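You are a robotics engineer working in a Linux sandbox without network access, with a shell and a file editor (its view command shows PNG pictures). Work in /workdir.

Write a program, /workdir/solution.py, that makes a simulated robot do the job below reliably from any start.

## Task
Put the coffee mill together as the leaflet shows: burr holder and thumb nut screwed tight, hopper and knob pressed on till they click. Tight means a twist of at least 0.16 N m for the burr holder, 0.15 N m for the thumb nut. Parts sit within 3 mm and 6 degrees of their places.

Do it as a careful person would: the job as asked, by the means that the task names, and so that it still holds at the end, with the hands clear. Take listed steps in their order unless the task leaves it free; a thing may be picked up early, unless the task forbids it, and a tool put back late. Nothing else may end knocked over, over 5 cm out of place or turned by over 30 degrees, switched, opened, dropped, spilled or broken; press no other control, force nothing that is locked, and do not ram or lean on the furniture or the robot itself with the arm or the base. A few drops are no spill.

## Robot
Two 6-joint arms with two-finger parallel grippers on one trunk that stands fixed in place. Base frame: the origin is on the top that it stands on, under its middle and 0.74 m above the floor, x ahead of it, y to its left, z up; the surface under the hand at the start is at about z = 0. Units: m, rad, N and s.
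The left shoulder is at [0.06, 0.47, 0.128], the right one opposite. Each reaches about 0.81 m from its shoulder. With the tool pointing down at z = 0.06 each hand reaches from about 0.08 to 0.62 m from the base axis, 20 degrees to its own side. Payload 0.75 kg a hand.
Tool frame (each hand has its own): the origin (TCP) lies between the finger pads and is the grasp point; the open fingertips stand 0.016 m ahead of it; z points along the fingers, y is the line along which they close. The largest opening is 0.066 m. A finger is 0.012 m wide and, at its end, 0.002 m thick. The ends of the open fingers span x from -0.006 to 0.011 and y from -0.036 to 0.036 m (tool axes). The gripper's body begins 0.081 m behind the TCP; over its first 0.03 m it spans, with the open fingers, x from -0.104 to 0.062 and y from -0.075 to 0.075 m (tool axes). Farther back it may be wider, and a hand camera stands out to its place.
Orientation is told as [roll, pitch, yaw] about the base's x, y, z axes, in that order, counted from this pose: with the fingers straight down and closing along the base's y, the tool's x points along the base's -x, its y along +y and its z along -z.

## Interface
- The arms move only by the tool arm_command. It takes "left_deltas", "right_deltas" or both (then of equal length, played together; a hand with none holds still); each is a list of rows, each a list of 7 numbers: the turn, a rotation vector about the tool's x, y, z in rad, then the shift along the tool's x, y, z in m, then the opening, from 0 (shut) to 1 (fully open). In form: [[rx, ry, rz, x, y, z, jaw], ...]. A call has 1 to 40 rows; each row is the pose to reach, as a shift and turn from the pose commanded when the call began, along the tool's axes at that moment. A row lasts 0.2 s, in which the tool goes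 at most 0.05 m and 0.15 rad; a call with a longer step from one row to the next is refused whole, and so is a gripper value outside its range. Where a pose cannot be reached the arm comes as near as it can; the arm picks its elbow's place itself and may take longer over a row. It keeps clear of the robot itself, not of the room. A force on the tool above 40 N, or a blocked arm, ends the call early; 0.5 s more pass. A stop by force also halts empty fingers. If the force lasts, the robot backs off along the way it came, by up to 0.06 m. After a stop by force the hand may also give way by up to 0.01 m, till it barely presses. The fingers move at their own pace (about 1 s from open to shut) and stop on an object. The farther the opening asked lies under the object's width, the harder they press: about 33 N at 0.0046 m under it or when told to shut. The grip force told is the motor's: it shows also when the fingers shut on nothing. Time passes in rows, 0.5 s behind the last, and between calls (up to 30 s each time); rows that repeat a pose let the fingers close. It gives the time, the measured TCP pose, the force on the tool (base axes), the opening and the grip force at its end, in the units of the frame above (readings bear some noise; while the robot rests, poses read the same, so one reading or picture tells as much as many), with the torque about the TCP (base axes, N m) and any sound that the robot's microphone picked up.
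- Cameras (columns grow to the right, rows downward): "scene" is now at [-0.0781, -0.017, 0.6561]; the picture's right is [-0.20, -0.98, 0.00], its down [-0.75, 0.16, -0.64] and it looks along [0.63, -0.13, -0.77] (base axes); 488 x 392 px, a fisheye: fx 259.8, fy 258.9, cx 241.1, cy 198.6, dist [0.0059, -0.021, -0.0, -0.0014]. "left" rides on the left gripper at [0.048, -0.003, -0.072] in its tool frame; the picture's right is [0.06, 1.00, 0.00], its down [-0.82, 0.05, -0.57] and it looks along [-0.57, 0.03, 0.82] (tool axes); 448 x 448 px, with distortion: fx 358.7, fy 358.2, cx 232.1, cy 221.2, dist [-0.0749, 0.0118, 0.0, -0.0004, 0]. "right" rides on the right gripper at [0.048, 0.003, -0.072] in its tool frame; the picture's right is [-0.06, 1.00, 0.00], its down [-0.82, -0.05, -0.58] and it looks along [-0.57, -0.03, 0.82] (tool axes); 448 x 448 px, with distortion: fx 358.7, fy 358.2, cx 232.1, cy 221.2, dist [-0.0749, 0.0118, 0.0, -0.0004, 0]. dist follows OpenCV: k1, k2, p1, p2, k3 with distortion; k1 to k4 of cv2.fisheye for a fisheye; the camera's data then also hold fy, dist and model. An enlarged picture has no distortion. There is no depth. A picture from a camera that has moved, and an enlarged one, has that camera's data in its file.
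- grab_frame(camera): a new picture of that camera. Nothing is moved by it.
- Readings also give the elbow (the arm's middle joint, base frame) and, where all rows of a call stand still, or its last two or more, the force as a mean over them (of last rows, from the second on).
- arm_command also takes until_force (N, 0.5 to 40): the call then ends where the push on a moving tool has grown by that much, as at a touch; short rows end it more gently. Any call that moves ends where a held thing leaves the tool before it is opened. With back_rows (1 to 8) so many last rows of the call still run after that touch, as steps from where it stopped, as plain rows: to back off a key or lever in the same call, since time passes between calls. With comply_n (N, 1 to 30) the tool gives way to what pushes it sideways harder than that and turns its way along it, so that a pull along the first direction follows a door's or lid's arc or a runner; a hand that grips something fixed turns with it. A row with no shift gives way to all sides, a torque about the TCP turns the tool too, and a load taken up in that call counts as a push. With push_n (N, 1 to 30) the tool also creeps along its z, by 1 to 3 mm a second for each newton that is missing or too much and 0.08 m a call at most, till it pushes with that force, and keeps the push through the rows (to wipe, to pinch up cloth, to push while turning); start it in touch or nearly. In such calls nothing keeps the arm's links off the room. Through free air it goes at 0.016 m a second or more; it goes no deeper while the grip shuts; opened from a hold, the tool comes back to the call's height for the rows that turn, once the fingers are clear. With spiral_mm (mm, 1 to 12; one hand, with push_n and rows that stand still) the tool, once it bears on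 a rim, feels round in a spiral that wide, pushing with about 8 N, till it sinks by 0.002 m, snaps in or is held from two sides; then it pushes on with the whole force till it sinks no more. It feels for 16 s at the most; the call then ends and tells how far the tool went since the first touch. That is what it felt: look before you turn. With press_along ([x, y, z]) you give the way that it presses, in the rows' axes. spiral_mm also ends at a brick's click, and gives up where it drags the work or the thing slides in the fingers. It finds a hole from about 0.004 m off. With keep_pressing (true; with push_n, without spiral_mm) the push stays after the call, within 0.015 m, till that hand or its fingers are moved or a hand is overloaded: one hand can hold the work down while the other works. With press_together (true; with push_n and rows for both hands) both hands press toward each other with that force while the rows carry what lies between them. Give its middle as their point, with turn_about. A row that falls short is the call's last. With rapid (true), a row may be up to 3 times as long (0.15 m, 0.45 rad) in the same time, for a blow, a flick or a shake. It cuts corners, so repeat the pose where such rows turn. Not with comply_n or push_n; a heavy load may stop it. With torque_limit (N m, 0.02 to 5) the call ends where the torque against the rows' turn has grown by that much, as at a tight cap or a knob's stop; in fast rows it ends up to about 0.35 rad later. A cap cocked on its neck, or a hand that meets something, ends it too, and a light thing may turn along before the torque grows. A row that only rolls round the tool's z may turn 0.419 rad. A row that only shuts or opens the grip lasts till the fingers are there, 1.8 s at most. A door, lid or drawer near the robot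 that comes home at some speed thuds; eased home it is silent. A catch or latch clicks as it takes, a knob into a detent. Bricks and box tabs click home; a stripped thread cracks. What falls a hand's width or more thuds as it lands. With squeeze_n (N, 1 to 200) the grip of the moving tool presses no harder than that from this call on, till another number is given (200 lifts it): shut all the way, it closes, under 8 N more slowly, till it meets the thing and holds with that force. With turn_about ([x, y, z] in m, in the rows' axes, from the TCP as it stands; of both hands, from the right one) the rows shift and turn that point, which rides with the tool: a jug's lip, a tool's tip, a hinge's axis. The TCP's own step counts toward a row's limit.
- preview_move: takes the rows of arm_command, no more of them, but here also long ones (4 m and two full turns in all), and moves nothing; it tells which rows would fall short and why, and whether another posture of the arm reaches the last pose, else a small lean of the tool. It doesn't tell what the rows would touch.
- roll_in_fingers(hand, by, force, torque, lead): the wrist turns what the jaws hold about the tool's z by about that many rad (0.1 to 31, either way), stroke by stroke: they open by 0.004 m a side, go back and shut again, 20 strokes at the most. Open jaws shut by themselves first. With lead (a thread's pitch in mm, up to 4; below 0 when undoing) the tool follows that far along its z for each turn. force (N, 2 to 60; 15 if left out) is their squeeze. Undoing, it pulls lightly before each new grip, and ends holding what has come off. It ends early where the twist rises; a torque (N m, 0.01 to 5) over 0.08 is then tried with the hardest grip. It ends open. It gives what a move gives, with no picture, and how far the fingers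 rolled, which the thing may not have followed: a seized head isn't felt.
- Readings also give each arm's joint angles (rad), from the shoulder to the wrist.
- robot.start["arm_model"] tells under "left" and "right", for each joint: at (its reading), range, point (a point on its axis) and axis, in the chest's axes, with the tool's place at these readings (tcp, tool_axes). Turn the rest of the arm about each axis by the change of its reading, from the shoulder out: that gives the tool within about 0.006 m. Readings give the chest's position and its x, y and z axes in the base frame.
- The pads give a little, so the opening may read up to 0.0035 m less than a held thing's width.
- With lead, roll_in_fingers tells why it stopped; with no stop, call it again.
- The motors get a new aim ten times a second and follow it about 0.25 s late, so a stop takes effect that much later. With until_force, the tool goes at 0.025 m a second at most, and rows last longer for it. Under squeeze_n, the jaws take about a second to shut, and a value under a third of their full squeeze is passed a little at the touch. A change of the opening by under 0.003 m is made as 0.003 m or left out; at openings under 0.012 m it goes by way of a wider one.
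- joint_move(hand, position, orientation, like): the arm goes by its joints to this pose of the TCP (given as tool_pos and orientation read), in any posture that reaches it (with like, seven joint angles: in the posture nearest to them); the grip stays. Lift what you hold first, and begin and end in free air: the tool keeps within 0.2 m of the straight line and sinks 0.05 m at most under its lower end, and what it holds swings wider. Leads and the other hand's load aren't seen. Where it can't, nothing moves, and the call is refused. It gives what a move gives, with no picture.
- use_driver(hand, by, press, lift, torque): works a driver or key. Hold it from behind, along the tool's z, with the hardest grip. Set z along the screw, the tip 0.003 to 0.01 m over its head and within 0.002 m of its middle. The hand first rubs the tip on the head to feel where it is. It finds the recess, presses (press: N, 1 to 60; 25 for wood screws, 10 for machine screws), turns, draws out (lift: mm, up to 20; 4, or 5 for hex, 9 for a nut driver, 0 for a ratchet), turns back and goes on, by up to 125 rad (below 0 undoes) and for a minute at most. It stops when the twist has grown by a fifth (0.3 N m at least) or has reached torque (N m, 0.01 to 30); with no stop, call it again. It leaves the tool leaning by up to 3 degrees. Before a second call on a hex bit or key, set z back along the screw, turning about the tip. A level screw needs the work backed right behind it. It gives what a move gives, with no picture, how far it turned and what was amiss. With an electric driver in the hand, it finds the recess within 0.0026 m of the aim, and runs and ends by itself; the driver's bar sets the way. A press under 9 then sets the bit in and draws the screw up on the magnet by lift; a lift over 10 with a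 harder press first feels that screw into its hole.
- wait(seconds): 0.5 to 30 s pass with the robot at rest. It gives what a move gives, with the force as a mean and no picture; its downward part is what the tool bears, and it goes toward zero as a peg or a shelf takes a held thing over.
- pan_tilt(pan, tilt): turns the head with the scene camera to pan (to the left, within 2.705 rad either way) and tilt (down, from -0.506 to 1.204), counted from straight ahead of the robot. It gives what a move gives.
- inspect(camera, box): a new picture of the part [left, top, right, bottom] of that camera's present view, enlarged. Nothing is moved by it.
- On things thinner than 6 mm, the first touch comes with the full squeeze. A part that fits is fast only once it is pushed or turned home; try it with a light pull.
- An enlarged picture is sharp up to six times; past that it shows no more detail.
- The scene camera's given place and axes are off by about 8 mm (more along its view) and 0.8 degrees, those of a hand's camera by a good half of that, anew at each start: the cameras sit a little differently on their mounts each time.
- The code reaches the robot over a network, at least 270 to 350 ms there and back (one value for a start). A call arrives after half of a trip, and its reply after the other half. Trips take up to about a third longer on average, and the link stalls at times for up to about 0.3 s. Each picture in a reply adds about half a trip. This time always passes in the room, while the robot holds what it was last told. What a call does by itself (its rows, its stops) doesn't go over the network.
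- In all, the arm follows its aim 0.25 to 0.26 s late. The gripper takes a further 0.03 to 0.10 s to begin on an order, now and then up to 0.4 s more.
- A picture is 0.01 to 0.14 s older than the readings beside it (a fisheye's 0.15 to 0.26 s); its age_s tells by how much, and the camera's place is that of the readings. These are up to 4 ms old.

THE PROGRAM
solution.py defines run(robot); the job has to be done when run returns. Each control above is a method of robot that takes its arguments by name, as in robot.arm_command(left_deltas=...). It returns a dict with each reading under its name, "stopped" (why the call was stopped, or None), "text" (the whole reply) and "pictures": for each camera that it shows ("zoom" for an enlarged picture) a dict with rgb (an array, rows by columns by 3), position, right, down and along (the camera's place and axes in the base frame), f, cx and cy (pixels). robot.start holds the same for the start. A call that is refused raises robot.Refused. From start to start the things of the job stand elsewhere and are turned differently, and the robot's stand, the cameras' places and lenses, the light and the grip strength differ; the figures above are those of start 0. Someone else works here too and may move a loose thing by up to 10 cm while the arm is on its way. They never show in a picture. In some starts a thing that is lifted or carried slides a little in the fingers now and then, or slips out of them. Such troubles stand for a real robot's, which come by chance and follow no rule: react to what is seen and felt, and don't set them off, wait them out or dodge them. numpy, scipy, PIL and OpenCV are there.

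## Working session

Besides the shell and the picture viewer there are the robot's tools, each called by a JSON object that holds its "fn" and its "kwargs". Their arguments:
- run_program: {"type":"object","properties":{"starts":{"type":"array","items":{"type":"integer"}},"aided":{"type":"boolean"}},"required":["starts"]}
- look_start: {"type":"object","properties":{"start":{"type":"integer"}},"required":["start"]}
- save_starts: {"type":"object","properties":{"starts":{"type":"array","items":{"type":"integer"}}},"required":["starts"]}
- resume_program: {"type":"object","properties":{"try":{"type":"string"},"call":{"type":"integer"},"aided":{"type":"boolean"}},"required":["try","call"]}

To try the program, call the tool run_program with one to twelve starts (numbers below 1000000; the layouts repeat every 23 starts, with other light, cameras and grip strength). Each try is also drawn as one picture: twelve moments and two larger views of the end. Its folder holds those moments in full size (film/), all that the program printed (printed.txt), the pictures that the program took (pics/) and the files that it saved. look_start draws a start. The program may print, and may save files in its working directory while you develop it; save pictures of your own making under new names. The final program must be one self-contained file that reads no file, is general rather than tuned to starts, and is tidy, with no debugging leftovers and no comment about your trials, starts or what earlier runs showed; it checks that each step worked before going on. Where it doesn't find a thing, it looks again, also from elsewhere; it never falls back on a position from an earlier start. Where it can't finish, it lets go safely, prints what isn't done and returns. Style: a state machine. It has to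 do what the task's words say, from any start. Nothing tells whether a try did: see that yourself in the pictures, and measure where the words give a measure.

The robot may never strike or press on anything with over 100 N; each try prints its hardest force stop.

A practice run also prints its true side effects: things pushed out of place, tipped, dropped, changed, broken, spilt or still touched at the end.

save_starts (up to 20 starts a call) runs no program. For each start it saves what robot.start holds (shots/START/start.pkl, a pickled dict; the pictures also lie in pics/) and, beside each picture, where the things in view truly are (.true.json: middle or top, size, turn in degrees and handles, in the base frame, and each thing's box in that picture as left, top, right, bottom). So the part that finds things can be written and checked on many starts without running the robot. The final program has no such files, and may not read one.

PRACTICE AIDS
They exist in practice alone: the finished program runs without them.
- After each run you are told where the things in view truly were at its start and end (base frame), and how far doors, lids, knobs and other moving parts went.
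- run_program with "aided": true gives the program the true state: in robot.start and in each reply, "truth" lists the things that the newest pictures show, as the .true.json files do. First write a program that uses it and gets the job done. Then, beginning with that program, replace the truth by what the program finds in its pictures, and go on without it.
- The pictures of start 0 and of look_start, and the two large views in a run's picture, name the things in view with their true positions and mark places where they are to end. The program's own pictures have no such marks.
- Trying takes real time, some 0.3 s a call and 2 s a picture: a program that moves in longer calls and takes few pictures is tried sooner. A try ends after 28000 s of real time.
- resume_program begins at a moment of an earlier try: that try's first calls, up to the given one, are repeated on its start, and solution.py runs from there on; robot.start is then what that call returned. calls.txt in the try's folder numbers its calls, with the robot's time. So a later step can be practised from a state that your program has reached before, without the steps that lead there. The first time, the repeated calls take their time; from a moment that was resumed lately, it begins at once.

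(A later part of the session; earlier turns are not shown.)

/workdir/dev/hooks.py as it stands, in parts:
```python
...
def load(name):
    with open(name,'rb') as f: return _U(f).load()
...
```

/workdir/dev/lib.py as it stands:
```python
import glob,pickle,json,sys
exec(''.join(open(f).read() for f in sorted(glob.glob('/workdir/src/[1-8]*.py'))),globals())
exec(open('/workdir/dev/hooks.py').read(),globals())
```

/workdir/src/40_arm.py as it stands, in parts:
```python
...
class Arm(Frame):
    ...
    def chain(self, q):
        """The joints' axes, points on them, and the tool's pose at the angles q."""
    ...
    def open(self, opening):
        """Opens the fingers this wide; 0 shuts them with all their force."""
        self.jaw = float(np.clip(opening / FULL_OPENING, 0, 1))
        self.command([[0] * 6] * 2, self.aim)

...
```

```bash
cd /workdir; cat > /tmp/s.py <<'E'
exec(open('/workdir/dev/lib.py').read())
job,_=load(sorted(glob.glob('runs/028_start13/cp_*PREPARE_holder*'))[0])
for arm in job.bench.arms:
    axes,piv,pose=arm.chain(arm.q)
    print(arm.side,arm.q,axes[5]@pose.axis, arm.limits.T)
E
python3 /tmp/s.py; dev/l 028_start13 ' v[0-9]' 150 | head -220
```

```text
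left [ 1.42 -0.56  2.41 -0.06  0.7   0.05] -0.9999996803020843 [[-2.99 -1.76  0.33 -2.99 -1.77 -2.99]
 [ 2.99  1.16  3.05  2.99  2.14  2.99]]
right [ 1.36  0.47  1.33 -0.02  1.35  1.56] 0.9999996728698025 [[-2.99 -1.76  0.33 -2.99 -1.77 -2.99]
 [ 2.99  1.16  3.05  2.99  2.14  2.99]]
[ 0 0.0] STATE START jar left cpu 1
[ 2 2.1] travel left 1 5.0 [320.0, 300.0, 250.0] lean [0.0, 0.0] yaw 145.6
[ 3 5.7] travel right 1 5.0 [320.0, -300.0, 250.0] lean [0.0, 0.0] yaw -145.6
[ 7 11.9] STATE SEARCH jar left cpu 1
[ 8 11.9] AIDED found jar {'name': 'coffee mill jar', 'centre': [0.334, -0.035, 0.036], 'size': [0.06, 0.06, 0.072], 'yaw': 61.0, 'tilt': 0, 'foot_top
[ 8 11.9] AIDED found holder {'name': 'burr holder', 'centre': [0.304, 0.16, 0.019], 'size': [0.058, 0.058, 0.029], 'yaw': 90.0, 'tilt': 0, 'foot_top_
[ 8 11.9] AIDED found spindle {'name': 'mill spindle', 'centre': [0.402, -0.262, 0.045], 'size': [0.025, 0.025, 0.083], 'yaw': 74.0, 'tilt': 0, 'foot_
[ 8 11.9] AIDED found ring {'name': 'ring burr', 'centre': [0.391, 0.244, 0.015], 'size': [0.049, 0.039, 0.022], 'yaw': 120.0, 'tilt': 0, 'foot_top_z'
[ 8 11.9] AIDED found hopper {'name': 'mill hopper', 'centre': [0.375, -0.348, 0.029], 'size': [0.058, 0.058, 0.05], 'yaw': 74.0, 'tilt': 0, 'foot_top
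[ 8 11.9] AIDED found crank {'name': 'mill crank', 'centre': [0.305, -0.287, 0.017], 'size': [0.1, 0.022, 0.026], 'yaw': -102.0, 'tilt': 0, 'foot_top_
[ 8 11.9] AIDED found nut {'name': 'thumb nut', 'centre': [0.394, 0.157, 0.013], 'size': [0.024, 0.024, 0.018], 'yaw': 90.0, 'tilt': 0, 'foot_top_z': 
[ 8 11.9] AIDED found knob {'name': 'crank knob', 'centre': [0.301, 0.25, 0.021], 'size': [0.028, 0.028, 0.033], 'yaw': 90.0, 'tilt': 0, 'foot_top_z':
[ 9 11.9] STATE CALIBRATE jar left cpu 4
[ 10 11.9] travel left 1 5.0 [288.7, 242.6, 181.3] lean [-10.9, 10.2] yaw 136.9
[ 12 21.9] travel left 1 5.0 [373.9, 297.3, 166.9] lean [2.0, 4.7] yaw 66.9
[ 14 29.9] travel left 1 5.0 [262.6, 150.7, 166.9] lean [-4.5, -2.3] yaw -153.1
[ 16 39.7] travel left 1 5.0 [320.0, 300.0, 250.0] lean [0.0, 0.0] yaw 145.6
[ 18 47.7] travel right 1 5.0 [310.2, -307.4, 167.3] lean [-12.7, -7.8] yaw -148.2
[ 20 52.0] travel right 1 5.0 [299.6, -224.6, 154.8] lean [-4.0, 3.1] yaw 141.8
[ 22 59.0] travel right 1 5.0 [373.9, -367.1, 154.8] lean [1.0, -4.9] yaw -78.2
[ 24 68.0] travel right 1 5.0 [320.0, -300.0, 250.0] lean [0.0, 0.0] yaw -145.6
[ 25 75.3] STATE PREPARE jar left cpu 15
[ 25 75.3] travel left 1 5.0 [110.6, 182.4, 165.6] lean [6.8, -32.1] yaw 102.0
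[ 26 80.0] STATE PICK jar right cpu 15
[ 26 80.0] travel right 1 5.0 [329.8, -37.3, 128.0] lean [-0.0, -0.0] yaw -119.0
[ 35 98.5] miss grip right [0.27 0.23 0.86] [ 0.21 -0.17 0.01] F [-1.3, -2.3, -1.1] T [0.11, -0.09, 0.03]
[ 36 100.2] width jar 0.0475 30.6
[ 37 100.2] STATE INSERT jar right cpu 21
[ 37 100.2] travel right 1 5.0 [161.8, 0.1, 96.0] lean [0.3, -0.2] yaw -180.0
[ 46 131.4] line_up 5 [0.6, -0.0, 4.9] lean [-0.1, 0.0] yaw 4.9 want 0
[ 52 143.9] line_up 5 [1.3, 1.6, 5.0] lean [-0.2, -0.3] yaw 0.1 want 0
[ 58 153.2] line_up 5 [0.2, -0.2, 4.7] lean [-0.1, 0.0] yaw 1.3 want 0
[ 60 157.7] lower 2.2 [0.1, -0.5, 1.9] lean [-0.1, 0.3] yaw 0.0 F [0.5, 3.4, -0.3] T [-0.18, 0.03, 0.03]
[ 62 161.0] lower -0.5 [-0.1, -0.6, -1.0] lean [-0.1, 0.0] yaw 0.3 F [0.6, 1.2, -1.1] T [-0.05, 0.03, 0.02]
[ 65 168.0] STATE CHECK jar right cpu 46
[ 67 168.0] SEATING jar True [-0.2, -0.6, -1.0] lean [0.3, -0.1] yaw 0.3
[ 67 168.0] STATE PREPARE holder right cpu 49
[ 67 168.0] travel right 1 5.0 [117.7, -166.6, 163.9] lean [6.8, 32.1] yaw -102.0
[ 68 178.2] STATE PICK holder left cpu 49
[ 68 178.2] travel left 1 5.0 [305.2, 159.3, 89.0] lean [0.0, -0.0] yaw 134.5
[ 74 189.1] miss grip left [-0.02 -0.21 -0.35] [ 0.11 -0.17 -0.14] F [0.2, -1.5, 0.6] T [0.04, -0.01, 0.0]
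[ 75 192.1] width holder 0.0486 30.5
[ 76 192.1] STATE INSERT holder left cpu 52
[ 77 195.7] travel left 2 3.0 [161.8, -0.6, 120.4] lean [0.7, -0.1] yaw -179.8
[ 86 214.8] line_up 75 [0.4, -0.3, 75.7] lean [-1.6, -0.1] yaw 131.2 want 135
[ 92 232.0] line_up 75 [0.4, -0.2, 75.6] lean [0.2, 0.1] yaw 135.0 want 135
[ 94 240.7] lower 69.8 [-0.1, -0.7, 71.0] lean [0.2, 0.4] yaw 135.2 F [0.6, -5.8, 0.6] T [0.11, -0.02, 0.03]
[ 96 247.1] lower 64.5 [0.1, -0.1, 64.5] lean [-0.3, -0.0] yaw 135.1 F [0.6, -0.3, -0.7] T [-0.11, -0.05, 0.02]
[ 99 256.4] STATE CHECK holder left cpu 80
[101 256.4] SEATING holder False [-0.1, -0.4, 64.6] lean [-0.2, 0.1] yaw 134.8
[101 256.4] STATE FASTEN holder left cpu 82
[101 256.4] travel left 1 3.3 [160.3, -1.1, 129.6] lean [-0.0, -0.0] yaw -90.5
[108 275.1] miss grip left [-0.27 0.59 -0.25] [ 0.14 0.13 -0.11] F [-1.3, 2.9, -1.3] T [-0.12, -0.02, -0.02]
[109 277.3] width holder 0.0486 31.1
[114 292.8] stroke True 1.39 [0.2, -0.4, 61.1] lean [0.7, -0.5] yaw 171.9 F [0.2, 2.4, 9.2] T [-0.28, -0.07, 0.04] -2.772320622088545
[121 310.4] miss grip left [-0.12 -0.01 -0.19] [-0.04 -0.07 -0. ] F [-0.3, 1.8, -1.0] T [-0.04, -0.06, 0.01]
[122 312.4] width holder 0.049 30.8
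[127 327.7] stroke False 0.51 [-0.2, -0.4, 58.8] lean [1.2, -0.2] yaw -101.3 F [-1.1, 3.9, 8.2] T [-0.16, -0.1, 0.22] -2.7575765241686647
[129 340.2] tighten F [-0.2, 2.2, 19.3] T [-0.24, -0.06, 0.06] -2.7659993258697417
[130 341.6] tighten F [-0.6, 1.9, 16.9] T [-0.2, -0.04, 0.13] -2.772609930970735
[131 342.9] tighten F [-1.1, 2.2, 17.1] T [-0.18, -0.08, 0.22] -2.7823858603543514
[132 344.1] tighten F [0.7, -2.6, 21.1] T [0.1, -0.04, 0.23] -2.796232114008622
[133 345.5] tighten F [-0.5, 2.0, 16.4] T [-0.21, -0.07, 0.2] -2.8094786975329322
[134 346.7] tighten F [1.1, -4.1, 20.7] T [0.12, -0.08, 0.22] -2.8294645951199744
[135 348.0] tighten F [-0.4, 0.7, 17.4] T [-0.23, -0.09, 0.22] -2.8380570824671043
[136 349.3] tighten F [0.8, -3.9, 21.0] T [0.07, -0.05, 0.24] -2.8591796441219977
[137 350.6] tighten F [-0.2, 0.7, 17.0] T [-0.24, -0.04, 0.22] -2.8686263714360534
[138 351.9] tighten F [1.2, 1.0, 16.8] T [-0.22, -0.08, 0.26] -2.884266107338476
[139 353.3] tighten F [0.6, 0.3, 18.7] T [-0.12, -0.01, 0.16] -2.8934009906743
[140 354.6] tighten F [1.7, -3.4, 22.5] T [0.08, -0.04, 0.19] -2.905975196131326
[141 355.9] tighten F [-0.1, 0.2, 15.6] T [-0.26, -0.12, 0.23] -2.913841769165723
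[142 357.1] tighten F [0.1, 2.4, 16.0] T [-0.27, -0.07, 0.24] -2.931772885896934
[143 358.4] tighten F [1.5, -3.7, 20.6] T [0.11, -0.06, 0.27] -2.9509024789963214
[144 359.7] tighten F [0.3, -3.6, 21.3] T [0.09, -0.06, 0.19] -2.9577845976864223
[145 361.0] tighten F [-0.2, 1.8, 15.6] T [-0.26, -0.07, 0.24] -2.9662185926679694
[152 375.2] miss grip left [-0.09 -0.06 -0.62] [-0.02 -0.13 0.08] F [0.5, -0.6, -0.7] T [-0.16, -0.07, 0.02]
[153 377.0] width holder 0.0486 30.5
[155] stopped: stopped in row 3 (left hand): the torque grew by the amount asked; the commanded pose is now the measured one heard: None
[158 381.9] stroke False -0.34 [0.2, -0.3, 58.7] lean [-0.0, -0.2] yaw -124.6 F [-0.2, -2.4, 0.1] T [0.05, 0.0, 0.04] 2.636346048990015
[160 389.2] tighten F [-0.8, -1.0, 20.4] T [-0.13, 0.01, 0.05] 2.6338365430215824
[161 390.5] tighten F [-0.4, 3.0, 17.1] T [-0.2, -0.08, 0.29] 2.6269397397373564
[162 391.8] tighten F [-0.8, 3.2, 17.2] T [-0.16, -0.05, 0.15] 2.620042237077592
[163 393.1] tighten F [-0.8, 1.9, 19.4] T [-0.1, -0.01, 0.25] 2.6100485222152643
[164 394.3] tighten F [-1.1, 2.1, 18.8] T [-0.13, -0.05, 0.28] 2.599060823215852
[165 395.6] tighten F [-1.4, 2.3, 19.6] T [-0.11, -0.01, 0.16] 2.5911835912551355
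[166 397.0] tighten F [-0.5, 1.2, 19.2] T [-0.12, -0.05, 0.28] 2.582680900948474
[167 398.3] tighten F [-1.8, 1.7, 20.2] T [-0.12, -0.04, 0.21] 2.5744447226074203
[168 399.7] tighten F [-0.4, 2.7, 17.2] T [-0.22, -0.09, 0.27] 2.562527063365878
[169 401.1] tighten F [-1.3, 2.4, 17.6] T [-0.24, -0.06, 0.15] 2.5556384535144328
[170 402.3] tighten F [-0.3, 1.7, 17.7] T [-0.22, -0.09, 0.21] 2.5467849315018847
[171 403.6] tighten F [-0.4, 1.0, 19.2] T [-0.19, -0.07, 0.29] 2.5320270515887655
[172 404.9] tighten F [0.2, 0.9, 19.4] T [-0.19, -0.09, 0.13] 2.5241565216190187
[173 406.1] tighten F [0.1, 1.6, 18.3] T [-0.2, -0.04, 0.26] 2.518253351673937
[174 407.4] tighten F [-0.3, -2.0, 21.0] T [-0.09, -0.06, 0.25] 2.509275391461179
[175 408.6] tighten F [-0.3, 1.9, 17.5] T [-0.21, -0.08, 0.24] 2.497540797670362
[176 409.9] tighten F [-1.5, 2.4, 17.1] T [-0.2, -0.07, 0.3] 2.4805080327502615
[177 411.2] tighten F [-1.4, 2.5, 17.5] T [-0.2, -0.08, 0.14] 2.473106493027735
[178 412.5] tighten F [-0.2, -1.3, 20.8] T [-0.12, -0.09, 0.25] 2.4651824504108486
[179 413.7] tighten F [-0.9, 4.1, 18.2] T [-0.18, -0.1, 0.32] 2.445493322007058
[180 415.1] tighten F [-1.2, 2.7, 17.1] T [-0.25, -0.06, 0.1] 2.436443569692505
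[181 416.4] tighten F [-0.2, 0.3, 19.5] T [-0.03, 0.12, 0.19] 2.4331510639419176
[182 417.7] tighten F [0.6, -2.8, 22.5] T [0.18, 0.01, 0.31] 2.414367576235183
[183 419.0] tighten F [0.4, -3.0, 22.1] T [0.14, -0.02, 0.16] 2.405061704271903
[184 420.4] tighten F [-0.7, -0.4, 20.4] T [-0.04, 0.17, 0.23] 2.3984200106728393
[185 421.7] tighten F [-0.9, 3.0, 18.2] T [-0.18, -0.03, 0.29] 2.3895650560238595
[192 433.5] miss grip left [-0.86 0.12 0.68] [ 0.03 0.17 -0.07] F [-0.7, 2.3, -0.7] T [-0.12, -0.06, 0.03]
[193 435.0] width holder 0.0486 30.7
[195] stopped: stopped in row 4 (left hand): the torque grew by the amount asked; the commanded pose is now the measured one heard: None
[198 440.0] stroke False -0.15 [-0.2, -1.0, 59.0] lean [-0.2, -0.0] yaw -152.5 F [0.0, 1.6, -0.1] T [-0.09, -0.03, -0.02] 2.588564412823284
[200 449.7] tighten F [0.3, 1.0, 18.2] T [-0.17, -0.06, 0.15] 2.586393015024545
[201 451.0] tighten F [0.6, 1.7, 18.5] T [-0.15, -0.07, 0.26] 2.579066342398967
[202 452.3] tighten F [-0.1, 1.1, 18.8] T [-0.17, -0.04, 0.15] 2.5721711280870636
[203 453.6] tighten F [-1.1, 2.9, 17.9] T [-0.25, -0.1, 0.25] 2.5642411968088266
[204 455.0] tighten F [-0.1, 0.7, 18.8] T [-0.2, -0.12, 0.26] 2.553415718402883
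[205 456.3] tighten F [0.2, 1.7, 19.0] T [-0.17, -0.09, 0.19] 2.544944654047611
[206 457.6] tighten F [-2.1, 2.5, 18.8] T [-0.23, -0.09, 0.29] 2.5366916356909246
[207 458.9] tighten F [-0.8, 2.7, 18.6] T [-0.2, -0.13, 0.16] 2.5282266008320504
[208 460.2] tighten F [-0.9, 2.8, 17.7] T [-0.23, -0.11, 0.31] 2.5179356994741
[209 461.5] tighten F [-0.7, 1.9, 17.0] T [-0.22, -0.1, 0.16] 2.5085091573814795
[210 462.8] tighten F [-0.3, 2.7, 18.7] T [-0.12, -0.1, 0.24] 2.499056792213965
[211 464.1] tighten F [-1.5, 2.6, 17.0] T [-0.27, -0.1, 0.29] 2.483744869526482
[212 465.3] tighten F [-1.0, 3.0, 18.5] T [-0.24, -0.1, 0.18] 2.475510910970152
[213 466.6] tighten F [0.2, 0.5, 19.7] T [-0.09, -0.07, 0.23] 2.4666044446767312
[214 467.9] tighten F [0.1, 1.0, 20.0] T [-0.1, -0.08, 0.34] 2.452797014835818
[215 469.2] tighten F [-0.5, 2.5, 18.7] T [-0.22, -0.07, 0.22] 2.443624996825341
[216 470.6] tighten F [-0.2, 1.9, 19.1] T [-0.1, -0.12, 0.29] 2.4343418967850403
[217 471.9] tighten F [-1.0, 2.8, 19.1] T [-0.18, -0.1, 0.15] 2.4264238859119382
[218 473.2] tighten F [-0.5, 1.0, 17.8] T [-0.15, -0.09, 0.26] 2.419064785679352
[219 474.6] tighten F [0.5, 0.8, 18.8] T [-0.19, -0.11, 0.1] 2.4126648661961454
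[220 475.9] tighten F [1.0, -2.7, 22.2] T [-0.05, 0.05, 0.25] 2.4029846120690106
[221 477.1] tighten F [-0.3, 6.0, 17.2] T [-0.19, -0.02, 0.28] 2.387874265319483
[222 478.4] tighten F [-1.3, 5.6, 17.9] T [-0.18, 0.0, 0.18] 2.380016166436682
[223 479.7] tighten F [0.1, 0.0, 22.8] T [-0.01, 0.08, 0.25] 2.366742773824074
[224 481.0] tighten F [-0.7, 3.0, 19.0] T [-0.13, -0.01, 0.27] 2.3515406146892373
[225 482.3] tighten F [-0.9, 2.0, 19.9] T [-0.15, -0.01, 0.17] 2.3431408480842837
[231 492.2] miss grip left [-0.2 -0.23 -0.88] [ 0.09 -0.04 0. ] F [0.1, -1.4, -0.2] T [-0.02, 0.05, 0.02]
[232 494.2] width holder 0.049 30.5
[234] stopped: stopped in row 3 (left hand): the torque grew by the amount asked; the commanded pose is now the measured one heard: None
[237 498.9] stroke False -0.14 [0.0, -0.1, 58.7] lean [-0.4, -0.2] yaw -175.1 F [-1.2, 1.7, -0.2] T [-0.09, -0.06, -0.03] 2.2803588579401457
[239 504.6] tighten F [-0.5, 2.0, 18.0] T [-0.18, -0.11, 0.06] 2.2785344879863803
[240 506.0] tighten F [-1.3, 3.2, 17.7] T [-0.21, -0.09, 0.25] 2.2698528841612484
[241 507.3] tighten F [-0.7, 1.8, 17.4] T [-0.18, -0.09, 0.23] 2.25808203092856
[242 508.6] tighten F [-0.9, 2.6, 16.6] T [-0.24, -0.08, 0.25] 2.2405521282784666
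[243 509.9] tighten F [-1.1, 1.7, 17.2] T [-0.22, -0.08, 0.28] 2.229763139660325
[244 511.2] tighten F [0.2, 0.2, 19.1] T [-0.04, 0.1, 0.13] 2.2229705108826576
[245 512.5] tighten F [0.6, -2.2, 20.0] T [0.08, -0.03, 0.22] 2.2106842123893435
[246 513.8] tighten F [-0.9, 2.2, 17.7] T [-0.19, -0.08, 0.33] 2.1940097262177227
[247 515.1] tighten F [-0.8, 2.4, 18.6] T [-0.17, -0.07, 0.17] 2.1851797066094893
[248 516.5] tighten F [-1.5, 3.2, 17.4] T [-0.22, -0.08, 0.25] 2.1756213667647795
[249 517.8] tighten F [-0.3, 0.9, 19.3] T [-0.11, 0.11, 0.23] 2.1658605372318678
[250 519.0] tighten F [-0.8, -2.4, 21.9] T [0.1, -0.06, 0.27] 2.147395969185632
[251 520.4] tighten F [-1.0, 1.4, 19.1] T [-0.11, 0.08, 0.16] 2.1387865363585004
[252 521.6] tighten F [0.0, -0.7, 21.0] T [-0.02, 0.16, 0.25] 2.1333753832798523
[253 522.9] tighten F [-1.0, 2.4, 18.1] T [-0.19, 0.04, 0.28] 2.1186614570999764
[254 524.2] tighten F [-0.7, 2.7, 18.0] T [-0.17, 0.06, 0.16] 2.1080320456053583
[255 525.5] tighten F [-0.9, 0.0, 18.5] T [-0.17, 0.2, 0.23] 2.102318696583933
[256 526.7] tighten F [0.2, -3.6, 21.4] T [0.14, -0.01, 0.26] 2.0846163841169822
[257 528.0] tighten F [-0.5, 3.0, 17.2] T [-0.18, 0.11, 0.19] 2.0765732482635673
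[258 529.4] tighten F [-0.5, -0.1, 17.9] T [-0.14, 0.21, 0.23] 2.0710824814313273
[259 530.7] tighten F [2.1, -3.6, 21.9] T [0.15, -0.03, 0.24] 2.0517415588500447
[260 531.9] tighten F [-0.5, 0.4, 19.3] T [-0.11, 0.13, 0.31] 2.0410152346196306
[261 533.2] tighten F [0.1, -0.1, 18.3] T [-0.13, 0.15, 0.13] 2.0330925073831363
[262 534.5] tighten F [0.4, 1.6, 15.4] T [-0.26, -0.02, 0.28] 2.0249319371938252
[263 535.8] tighten F [1.0, -1.6, 22.2] T [0.19, 0.14, 0.24] 2.0149460100176126
[264 537.2] tighten F [-0.3, 2.5, 16.3] T [-0.24, -0.01, 0.24] 2.0045774453943817
[269 544.9] miss grip left [-0.23 0.28 -0.36] [0.11 0.12 0.3 ] F [-0.2, -3.5, 0.5] T [0.14, -0.02, 0.03]
[270 546.9] width holder 0.049 30.9
[272] stopped: stopped in row 3 (left hand): the torque grew by the amount asked; the commanded pose is now the measured one heard: None
[275 551.7] stroke False -0.28 [0.1, -0.1, 58.6] lean [-0.4, -0.2] yaw 161.1 F [0.4, -1.3, -0.1] T [-0.05, -0.06, 0.03] 1.8676136490920843
[277 557.5] tighten F [-1.8, 3.0, 16.1] T [-0.26, -0.1, 0.18] 1.8640166479939926
[278 558.8] tighten F [-0.7, -2.5, 20.3] T [0.07, -0.02, 0.22] 1.8475256503488313
[279 560.1] tighten F [-1.3, 1.9, 16.8] T [-0.2, 0.03, 0.21] 1.8409604147377903
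[280 561.4] tighten F [-0.7, -0.1, 19.9] T [-0.08, 0.05, 0.24] 1.8340645112893135
[281 562.7] tighten F [-0.2, -2.3, 22.4] T [0.11, 0.06, 0.22] 1.8106716025400826
[282 564.0] tighten F [-0.6, 0.0, 19.7] T [-0.05, 0.11, 0.2] 1.803134161705643
[283 565.2] tighten F [-1.2, 2.3, 17.0] T [-0.18, -0.11, 0.29] 1.786433090181734
[284 566.5] tighten F [0.2, 2.2, 18.6] T [-0.18, -0.03, 0.14] 1.7795561363007824
[285 567.8] tighten F [-0.4, 2.2, 17.0] T [-0.2, -0.05, 0.22] 1.770714290908601
[286 569.1] tighten F [-0.9, 2.1, 15.9] T [-0.28, -0.08, 0.21] 1.7526924554062226
[287 570.4] tighten F [1.0, -2.0, 20.1] T [0.13, -0.02, 0.3] 1.7341347413093442
[288 571.7] tighten F [-1.4, 0.5, 17.7] T [-0.18, 0.11, 0.14] 1.7272636042905063
[289 572.9] tighten F [-0.3, 2.5, 16.1] T [-0.27, -0.07, 0.24] 1.7217168704028951
[290 574.2] tighten F [0.6, -2.8, 20.3] T [0.11, 0.0, 0.32] 1.702689275576212
[291 575.5] tighten F [-0.1, 0.6, 19.2] T [-0.17, 0.16, 0.16] 1.6974660473085517
[292 576.9] tighten F [0.3, -0.1, 18.5] T [-0.13, 0.14, 0.24] 1.6906104625255607
[293 578.2] tighten F [0.9, -3.3, 21.3] T [0.12, 0.03, 0.29] 1.675016275495426
[294 579.5] tighten F [0.3, -2.7, 21.0] T [-0.07, 0.11, 0.15] 1.663857173310563
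[295 580.8] tighten F [-0.1, -0.9, 19.3] T [-0.1, 0.1, 0.24] 1.659158220005014
[296 582.1] tighten F [-0.2, -2.8, 21.3] T [0.1, 0.03, 0.31] 1.6451615402770923
[297 583.4] tighten F [-0.3, 0.7, 18.7] T [-0.16, 0.14, 0.24] 1.6357919373997816
[298 584.7] tighten F [-0.7, 2.7, 17.3] T [-0.29, -0.05, 0.26] 1.6268775606168666
[299 586.0] tighten F [-0.8, 0.6, 18.7] T [-0.15, 0.11, 0.25] 1.6190220171928922
[300 587.3] tighten F [-0.8, 3.3, 15.8] T [-0.28, -0.09, 0.22] 1.6101884836438802
[301 588.6] tighten F [0.0, -2.9, 22.1] T [0.12, 0.02, 0.33] 1.591790090093995
[302 590.0] tighten F [-0.2, -0.9, 20.3] T [-0.02, 0.1, 0.12] 1.5819728915763744
[308 599.4] miss grip left [-0.29 -0.44 -0.31] [-0.01 0.16 0.14] F [0.3, -4.7, 0.3] T [0.16, -0.02, 0.01]
[309 601.1] width holder 0.049 31.0
[311] stopped: stopped in row 3 (left hand): the torque grew by the amount asked; the commanded pose is now the measured one heard: None
[314 605.9] stroke False -0.36 [-0.0, -0.3, 58.8] lean [-0.6, 0.2] yaw 136.7 F [-1.4, 2.9, -0.4] T [-0.1, -0.09, 0.02] 1.4618195417953044
[316 612.0] tighten F [-1.3, 2.3, 16.8] T [-0.23, -0.11, 0.16] 1.4573992856966853
[317 613.2] tighten F [-1.0, 2.1, 17.4] T [-0.25, -0.07, 0.24] 1.4475708463807233
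[318 614.6] tighten F [-0.4, 3.3, 17.7] T [-0.22, -0.04, 0.22] 1.435777002811896
[319 615.9] tighten F [-0.1, -2.9, 22.4] T [0.13, 0.04, 0.2] 1.4198650157923247
[320 617.2] tighten F [-0.8, 2.9, 15.2] T [-0.27, -0.08, 0.21] 1.4098753624491833
[321 618.5] tighten F [-0.5, -3.0, 20.5] T [0.12, -0.01, 0.29] 1.3911404958917053
[322 619.8] tighten F [0.3, 0.0, 18.6] T [-0.14, 0.13, 0.14] 1.3855900247678046
[323 621.0] tighten F [0.3, 0.1, 18.2] T [-0.17, 0.09, 0.24] 1.3787069706538535
[324 622.3] tighten F [1.1, -2.2, 20.0] T [0.09, 0.03, 0.3] 1.36167212399884
[325 623.6] tighten F [0.4, 2.4, 17.7] T [-0.14, 0.08, 0.17] 1.3535305129887767
[326 624.9] tighten F [-1.8, 3.8, 16.3] T [-0.24, 0.1, 0.2] 1.3482502483314696
[327 626.1] tighten F [-0.3, 0.9, 19.0] T [0.06, -0.03, 0.32] 1.3331844137152726
[328 627.4] tighten F [-1.2, 1.2, 19.0] T [0.07, -0.02, 0.2] 1.322422278571801
[329 628.7] tighten F [-0.6, 0.2, 17.8] T [-0.12, 0.14, 0.24] 1.3155466313058357
[330 630.2] tighten F [-0.4, -1.4, 20.1] T [0.07, 0.09, 0.22] 1.297621511441623
[331 631.5] tighten F [-0.2, 0.6, 19.0] T [-0.14, 0.13, 0.32] 1.2871522568057772
[332 632.9] tighten F [-0.2, -0.1, 18.6] T [-0.14, 0.11, 0.21] 1.2789595764172652
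[333 634.2] tighten F [1.8, -3.5, 21.6] T [0.16, 0.04, 0.34] 1.2648515498692812
[334 635.5] tighten F [1.0, -4.5, 21.7] T [0.2, 0.03, 0.18] 1.255523041519288
[335 636.8] tighten F [-0.1, -1.6, 18.7] T [-0.05, 0.17, 0.19] 1.2491496242263493
[336 638.1] tighten F [1.3, -4.1, 21.9] T [0.25, 0.02, 0.29] 1.2365090252822049
```

```bash
cd /workdir; dev/l 028_start13 ' v[0-9]|tighten|travel' 130 | awk 'NR>62' | cut -c1-130 | head -150
```

```text
[347 655.7] width holder 0.0493 31.3
[347 655.7] TROUBLE the holder does not come tight
[347 655.7] STATE RECOVER holder left cpu 118
[351 662.5] STATE CHECK holder left cpu 118
[353 662.5] SEATING holder False [0.1, -0.3, 58.6] lean [-0.2, -0.1] yaw 123.2
[353 662.5] STATE FASTEN holder left cpu 123
[358 675.1] miss grip left [-0.52 0.32 -0.02] [ 0.11 0.09 -0.08] F [-0.8, 0.5, -0.6] T [-0.13, -0.04, 0.01]
[359 677.9] width holder 0.049 30.6
[361] stopped: stopped in row 3 (left hand): the torque grew by the amount asked; the commanded pose is now the measured one heard
[364 682.4] stroke False -0.09 [0.2, -0.2, 58.7] lean [-0.1, -0.1] yaw 117.2 F [-1.2, 1.7, -0.6] T [-0.11, -0.07, 0.0] 2.686034500
[396 731.3] miss grip left [ 0.06 -0.41 0.59] [-0.04 -0.06 0.01] F [0.1, 0.6, -1.1] T [0.02, -0.05, 0.0]
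[397 733.1] width holder 0.0486 31.6
[399] stopped: stopped in row 3 (left hand): the torque grew by the amount asked; the commanded pose is now the measured one heard
[402 737.4] stroke False -0.38 [-0.2, -1.2, 58.9] lean [-0.1, 0.2] yaw 103.5 F [0.4, -1.3, -0.3] T [0.03, -0.03, 0.01] 2.838205769
[435 789.5] miss grip left [-0.2 0.53 0.1 ] [0.09 0.05 0.16] F [-1.5, 5.4, -2.1] T [-0.16, 0.01, 0.03]
[436 791.2] width holder 0.049 31.4
[438] stopped: stopped in row 2 (left hand): the torque grew by the amount asked; the commanded pose is now the measured one heard
[441 795.5] stroke False -0.38 [-0.2, -1.2, 59.0] lean [-0.2, 0.1] yaw 88.8 F [-0.5, -1.1, -0.9] T [-0.02, 0.01, -0.03] 2.86668711
[475 851.3] miss grip left [-0.01 0.47 0.12] [ 0.14 -0.06 -0.04] F [-1.0, 3.1, -0.9] T [0.03, 0.0, -0.01]
[476 853.0] width holder 0.0486 30.5
[478] stopped: stopped in row 3 (left hand): the torque grew by the amount asked; the commanded pose is now the measured one heard
[481 857.6] stroke False -0.09 [0.2, -0.3, 58.7] lean [-0.3, -0.1] yaw 68.5 F [-0.1, 1.0, 0.0] T [-0.01, -0.02, 0.0] 2.64209101380
[509 903.7] STATE CHECK holder left cpu 152
[511 903.7] SEATING holder True [0.2, -1.1, 58.7] lean [-0.2, 0.4] yaw 55.5
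[511 903.7] STATE PREPARE spindle left cpu 156
[512 916.1] STATE PICK spindle right cpu 156
[519 932.0] miss grip right [ 0.53 0.23 -0.26] [ 0.08 -0.14 -0.12] F [1.2, -0.1, -0.7] T [0.05, -0.02, 0.0]
[520 933.6] width spindle 0.0094 31.0
[521 933.6] STATE INSERT spindle right cpu 158
[529 952.5] line_up 32 [-0.1, 0.0, 31.7] lean [0.3, -0.1] yaw -74.3 want 285
[531 957.2] lower 26.8 [1.8, 0.8, 27.8] lean [-0.1, -0.3] yaw -75.1 F [1.0, 1.7, 0.2] T [0.01, 0.01, 0.03]
[533 960.5] lower 21.7 [0.9, 0.4, 22.9] lean [0.0, 0.1] yaw -75.0 F [-0.1, -0.5, -1.8] T [0.12, -0.04, 0.0]
[535 963.6] lower 16.5 [1.1, 0.5, 18.2] lean [-0.2, -0.0] yaw -75.3 F [-0.8, 1.0, -0.3] T [0.02, -0.01, -0.01]
[538 971.4] STATE CHECK spindle right cpu 164
[540 971.4] SEATING spindle True [0.7, 0.2, 17.7] lean [0.2, 0.4] yaw -75.9
[540 971.4] STATE PREPARE ring right cpu 165
[541 980.0] STATE PICK ring left cpu 166
[549 995.2] miss grip left [ 0.3 -0.1 0.07] [0.17 0.08 0.13] F [-2.0, 0.4, -1.3] T [-0.1, -0.12, 0.05]
[550 996.9] width ring 0.0389 30.7
[551 996.9] STATE INSERT ring left cpu 167
[562 1021.2] line_up 103 [0.2, 0.6, 101.3] lean [-0.5, -0.1] yaw -179.6 want 180
[566 1030.2] line_up 103 [0.2, -0.3, 102.7] lean [-0.1, -0.1] yaw -177.8 want 180
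[568 1035.6] lower 97.0 [0.5, 0.6, 97.3] lean [-0.2, 0.0] yaw 179.0 F [-0.6, 5.6, -4.2] T [-0.15, -0.03, 0.01]
[573 1045.1] line_up 32 [-0.3, -0.3, 32.3] lean [-0.0, -0.2] yaw 179.8 want 180
[575 1051.5] lower 26.8 [-0.1, 0.9, 26.2] lean [-0.2, 0.3] yaw -179.8 F [-0.5, 2.2, -2.5] T [-0.19, 0.02, 0.0]
[577 1055.4] lower 21.7 [0.3, -0.3, 23.5] lean [-0.0, 0.1] yaw -178.8 F [0.3, 0.8, -1.5] T [-0.16, -0.05, -0.01]
[579 1059.9] lower 16.5 [-0.8, 0.0, 18.7] lean [0.1, 0.0] yaw 178.2 F [-0.4, 3.1, -2.1] T [-0.08, -0.04, -0.06]
[582 1069.4] STATE CHECK ring left cpu 187
[584 1069.4] SEATING ring True [-0.5, -0.2, 17.4] lean [0.1, -0.2] yaw 179.6
[584 1069.4] STATE PREPARE hopper left cpu 189
[585 1080.3] STATE PICK hopper right cpu 189
[593 1096.5] miss grip right [ 0.16 -0.48 0.03] [-0.01 0.02 -0.05] F [-0.1, -0.4, -0.8] T [0.09, -0.07, -0.02]
[594 1098.4] width hopper 0.0569 31.0
[595 1098.4] STATE INSERT hopper right cpu 191
[605 1119.8] line_up 103 [0.3, 0.2, 99.6] lean [0.1, -0.2] yaw -12.9 want 345
[607 1124.5] lower 97.0 [0.1, 0.6, 97.8] lean [0.1, -0.2] yaw -16.9 F [0.6, 4.9, 1.4] T [-0.11, 0.04, -0.02]
[613 1133.7] line_up 61 [0.3, -0.2, 61.2] lean [0.1, -0.0] yaw -15.5 want 345
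[615 1138.5] lower 55.0 [0.4, -0.2, 54.4] lean [-0.0, -0.0] yaw -18.8 F [0.3, 0.4, -0.1] T [0.0, 0.0, 0.0]
[621 1146.8] line_up 36 [0.3, 0.7, 35.6] lean [-0.1, -0.1] yaw -15.0 want 345
[625 1154.4] line_up 36 [-0.3, -0.6, 34.9] lean [0.3, -0.2] yaw -15.0 want 345
[631 1164.6] line_up 36 [-0.3, 0.2, 35.3] lean [0.2, -0.2] yaw -14.2 want 345
[633 1169.9] lower 31.4 [-0.9, 0.5, 32.8] lean [-0.2, 0.3] yaw -12.1 F [0.7, 2.0, 0.6] T [-0.18, 0.02, -0.02]
[635 1173.5] lower 26.9 [-0.7, -0.9, 27.3] lean [-0.1, 0.1] yaw -14.8 F [-0.7, -3.4, -1.7] T [0.1, 0.0, -0.03]
[637 1176.6] lower 22.4 [-0.6, -0.9, 24.9] lean [-0.1, 0.1] yaw -14.7 F [-0.3, -4.6, -3.2] T [0.19, 0.0, -0.04]
[639 1179.9] lower 17.8 [-0.7, -0.7, 18.7] lean [-0.2, 0.1] yaw -14.8 F [-0.6, -3.6, -2.6] T [0.16, -0.02, 0.0]
[642 1188.0] STATE CHECK hopper right cpu 210
[644 1188.0] SEATING hopper False [-0.3, 0.0, 18.8] lean [-0.2, -0.2] yaw -16.4
[644 1188.0] STATE FASTEN hopper right cpu 213
[652 1207.1] press 8 F [0.7, 3.0, 7.6] T [-0.03, 0.07, -0.01] 
[653 1209.0] press 16 F [-0.2, -1.2, 13.1] T [0.15, 0.02, 0.0] 
[654] stopped: None heard: snap
[654 1210.9] press 19 F [0.1, 1.4, 16.3] T [0.28, 0.04, 0.0] snap
[656 1215.7] STATE CHECK hopper right cpu 216
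[658 1215.7] SEATING hopper True [-0.2, 0.3, 17.7] lean [-0.1, -0.2] yaw -16.6
[658 1215.7] STATE PREPARE crank right cpu 219
[659 1221.9] STATE PICK crank right cpu 219
[667 1238.7] miss grip right [-0.54 0. -0.26] [-0.13 0.02 0.03] F [-1.1, -0.2, -0.6] T [0.04, -0.12, 0.06]
[668 1241.2] width crank 0.018 31.3
[669 1241.2] STATE INSERT crank right cpu 221
[679 1263.2] line_up 86 [-0.2, -0.4, 87.3] lean [0.2, -0.7] yaw -178.5 want 180
[685 1273.5] line_up 86 [0.1, -0.3, 86.7] lean [-0.2, -0.4] yaw 180.0 want 180
[687 1278.2] lower 80.0 [-0.2, 0.4, 78.1] lean [0.0, 0.0] yaw -179.9 F [0.1, 1.3, -0.9] T [-0.06, 0.0, -0.04]
[692 1284.6] line_up 73 [-0.2, -0.1, 73.3] lean [0.5, -0.1] yaw 179.9 want 180
[694 1289.0] lower 67.8 [-0.3, -0.1, 68.8] lean [0.1, -0.1] yaw 179.6 F [-0.4, 0.6, -0.1] T [0.08, -0.04, -0.02]
[696 1292.5] lower 62.7 [0.9, -0.5, 62.9] lean [-0.3, -0.0] yaw 180.0 F [0.4, -1.1, -1.7] T [0.19, -0.04, 0.0]
[698 1295.5] lower 57.5 [0.2, -0.4, 58.8] lean [0.0, -0.1] yaw 180.0 F [-1.7, -5.8, -2.6] T [0.12, -0.08, -0.02]
[701 1303.4] STATE CHECK crank right cpu 231
[703 1303.4] SEATING crank True [0.1, -0.5, 59.7] lean [-3.6, -0.5] yaw 180.0
[703 1303.4] STATE PREPARE nut right cpu 237
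[709 1330.4] miss grip left [-0.19 -0.27 0.38] [ 0.03 -0.09 -0.05] F [-0.9, 0.9, -0.9] T [-0.06, -0.03, 0.02]
[710 1333.2] width crank 0.018 31.1
[716 1342.8] STATE PICK nut left cpu 244
[723 1362.6] miss grip left [-0.43 -0.11 -0.11] [0.04 0.14 0.23] F [-0.2, -0.1, -1.2] T [0.1, 0.09, -0.03]
[724 1364.2] width nut 0.023 31.3
[725 1364.2] STATE INSERT nut left cpu 246
[735 1386.2] line_up 86 [-1.0, 0.0, 85.4] lean [0.1, 0.2] yaw 60.3 want 60
[740 1394.9] line_up 86 [-1.1, -0.1, 86.7] lean [0.1, -0.0] yaw 59.9 want 60
[746 1405.2] line_up 86 [0.5, 0.5, 84.7] lean [0.1, -0.2] yaw 59.7 want 60
[752 1415.9] line_up 86 [1.0, 0.6, 87.1] lean [0.8, -0.2] yaw 59.8 want 60
[757 1425.2] line_up 86 [-0.1, 0.3, 85.2] lean [-0.2, -0.1] yaw 60.0 want 60
[759 1431.2] lower 80.8 [0.5, -0.4, 81.1] lean [-0.0, -0.1] yaw 60.0 F [0.2, 2.7, -1.1] T [-0.08, -0.02, -0.01]
[761 1434.8] lower 75.5 [0.3, -0.1, 76.3] lean [-0.3, -0.4] yaw 60.1 F [-0.6, -0.2, -0.1] T [-0.05, 0.03, -0.01]
[764 1441.7] STATE CHECK nut left cpu 265
[766 1441.7] SEATING nut False [-0.1, -0.4, 76.1] lean [0.4, -0.3] yaw 60.2
[766 1441.7] STATE FASTEN nut left cpu 267
[776 1466.8] miss level right [0.57 0.39 0.51] [-0.03 0.02 -0.04] F [-0.7, 1.4, -1.4] T [-0.04, 0.04, -0.03]
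[781 1476.6] miss grip left [-0.08 -0.42 0.82] [ 0.1 -0.08 0.04] F [0.6, -0.5, -0.2] T [0.05, -0.01, 0.0]
[782 1479.1] width nut 0.0227 30.7
[787 1487.0] stroke True 6.0 [-0.4, 0.4, 75.7] lean [0.2, -0.4] yaw 103.1 F [-0.1, 3.8, -0.1] T [-0.08, -0.01, 0.05] -2.7697993503
[793 1503.2] miss grip left [ 0.2 -0.3 0.57] [ 0.07 -0.23 0.07] F [0.9, -3.8, 1.7] T [0.12, 0.05, -0.01]
[794 1504.7] width nut 0.0223 31.7
[799 1512.6] stroke True 5.37 [-0.2, 0.5, 75.6] lean [0.7, -0.6] yaw 138.4 F [0.4, 3.1, -0.8] T [-0.01, -0.04, 0.0] -2.77242079104
[807 1532.3] miss grip left [ 0.26 -0.44 1.59] [-0.3 -0.13 -0.02] F [-0.2, 2.4, -1.9] T [-0.16, -0.06, -0.01]
[808 1533.8] width nut 0.023 30.5
[813 1541.6] stroke True 5.1 [0.3, 0.5, 73.8] lean [1.3, -0.9] yaw 178.8 F [0.0, -0.5, 1.7] T [0.24, -0.05, 0.01] -2.7747770478683
[819 1555.9] miss grip left [0.38 0.42 0.2 ] [ 0.14 -0.08 0.08] F [-0.3, 1.1, -1.2] T [0.03, -0.03, -0.04]
[820 1557.7] width nut 0.0223 30.4
[825 1565.6] stroke True 3.66 [0.4, 0.5, 72.8] lean [1.2, -0.1] yaw -141.4 F [0.3, 3.2, 0.4] T [-0.07, -0.06, 0.04] -2.77142732960
[830 1577.2] miss grip left [ 0.15 0.12 -0.59] [-0.01 -0.14 -0.63] F [0.4, -2.8, 1.0] T [0.02, -0.02, -0.01]
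[831 1579.6] width nut 0.0227 30.9
[836 1587.6] stroke True 2.58 [0.5, 0.2, 72.0] lean [1.7, 0.0] yaw -100.7 F [1.0, 0.7, 0.1] T [0.01, -0.05, 0.04] -2.7704229905381
[844 1605.4] miss grip left [ 0.45 -0.81 -2.45] [ 0.07 -0.08 -0.06] F [1.1, -4.7, 1.1] T [0.14, 0.05, 0.02]
[845 1607.0] width nut 0.0227 31.2
[850 1622.5] stroke True 1.69 [0.6, 0.3, 70.8] lean [1.2, -0.6] yaw -63.4 F [-0.7, 3.4, -0.7] T [-0.13, 0.0, 0.03] -2.770613682563
[858 1642.7] miss grip left [-0.16 -0.15 -0.07] [-0.11 0.12 0.13] F [0.0, 0.6, -0.2] T [-0.02, -0.01, 0.01]
[859 1644.2] width nut 0.0227 31.3
[864 1661.2] stroke True 0.9 [0.2, 0.2, 70.2] lean [0.8, 0.4] yaw -23.2 F [-0.7, 5.8, -0.5] T [-0.14, 0.02, 0.12] -2.7609745698476
[870 1675.3] miss grip left [0.03 0.41 0.56] [-0.13 0.03 -0.09] F [0.2, -1.5, 0.2] T [0.0, -0.05, 0.04]
[871 1676.8] width nut 0.0227 30.6
[873] stopped: stopped in row 5 (left hand): the torque grew by the amount asked; the commanded pose is now the measured one heard
[876 1682.5] stroke False 0.08 [0.3, -0.2, 72.5] lean [1.1, -0.4] yaw -42.9 F [-0.4, 4.0, -0.4] T [-0.12, -0.11, 0.01] 2.478150180
[882 1695.7] miss grip left [-0.26 0.21 0.56] [-0.04 -0.18 -0.18] F [-0.3, 1.1, -2.4] T [-0.11, -0.08, 0.01]
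[883 1697.4] width nut 0.023 31.3
[885] stopped: stopped in row 5 (left hand): the torque grew by the amount asked; the commanded pose is now the measured one heard
[888 1702.6] stroke False 3.11 [-0.1, 1.2, 73.2] lean [-0.0, -3.4] yaw -95.7 F [-0.9, 6.0, 1.0] T [-0.12, -0.05, 0.02] 2.005983752
[895 1721.0] miss grip left [-0.3 -0.93 0.3 ] [ 0.03 0.13 -0.25] F [0.4, -0.4, 0.5] T [0.04, -0.01, 0.0]
[896 1722.7] width nut 0.023 31.0
[898] stopped: stopped in row 4 (left hand): the torque grew by the amount asked; the commanded pose is now the measured one heard
[901 1727.4] stroke False 2.47 [1.5, -0.8, 68.5] lean [1.5, -2.4] yaw -130.0 F [-0.8, 0.5, 0.3] T [-0.13, -0.06, 0.01] 2.362879047
[935 1778.9] miss grip left [ 0.09 0.85 -0.56] [0.23 0.03 0.19] F [-2.4, 4.1, -2.7] T [-0.14, -0.04, 0.01]
[936 1780.5] width nut 0.0227 31.3
[938] stopped: stopped in row 3 (left hand): the torque grew by the amount asked; the commanded pose is now the measured one heard
[941 1785.0] stroke False -1.37 [1.7, -0.5, 69.7] lean [1.2, -1.2] yaw -142.6 F [-0.7, 1.7, -0.6] T [-0.01, -0.03, 0.03] 2.8128219
[960 1826.5] STATE CHECK nut left cpu 312
[962 1826.5] SEATING nut True [1.6, -1.4, 70.7] lean [1.2, -1.1] yaw -148.3
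[962 1826.5] STATE PREPARE knob left cpu 318
[971 1852.9] miss grip left [-0.38 0.13 -0.04] [-0.06 0.08 0.22] F [-0.8, 2.6, -1.7] T [-0.05, -0.04, 0.04]
[972 1854.8] width nut 0.0227 31.5
[978 1864.1] STATE PICK knob left cpu 322
[986 1885.6] miss grip left [-0.54 0.13 -0.06] [0.13 0.13 0.17] F [-3.7, 2.1, -0.7] T [-0.07, -0.15, -0.02]
```

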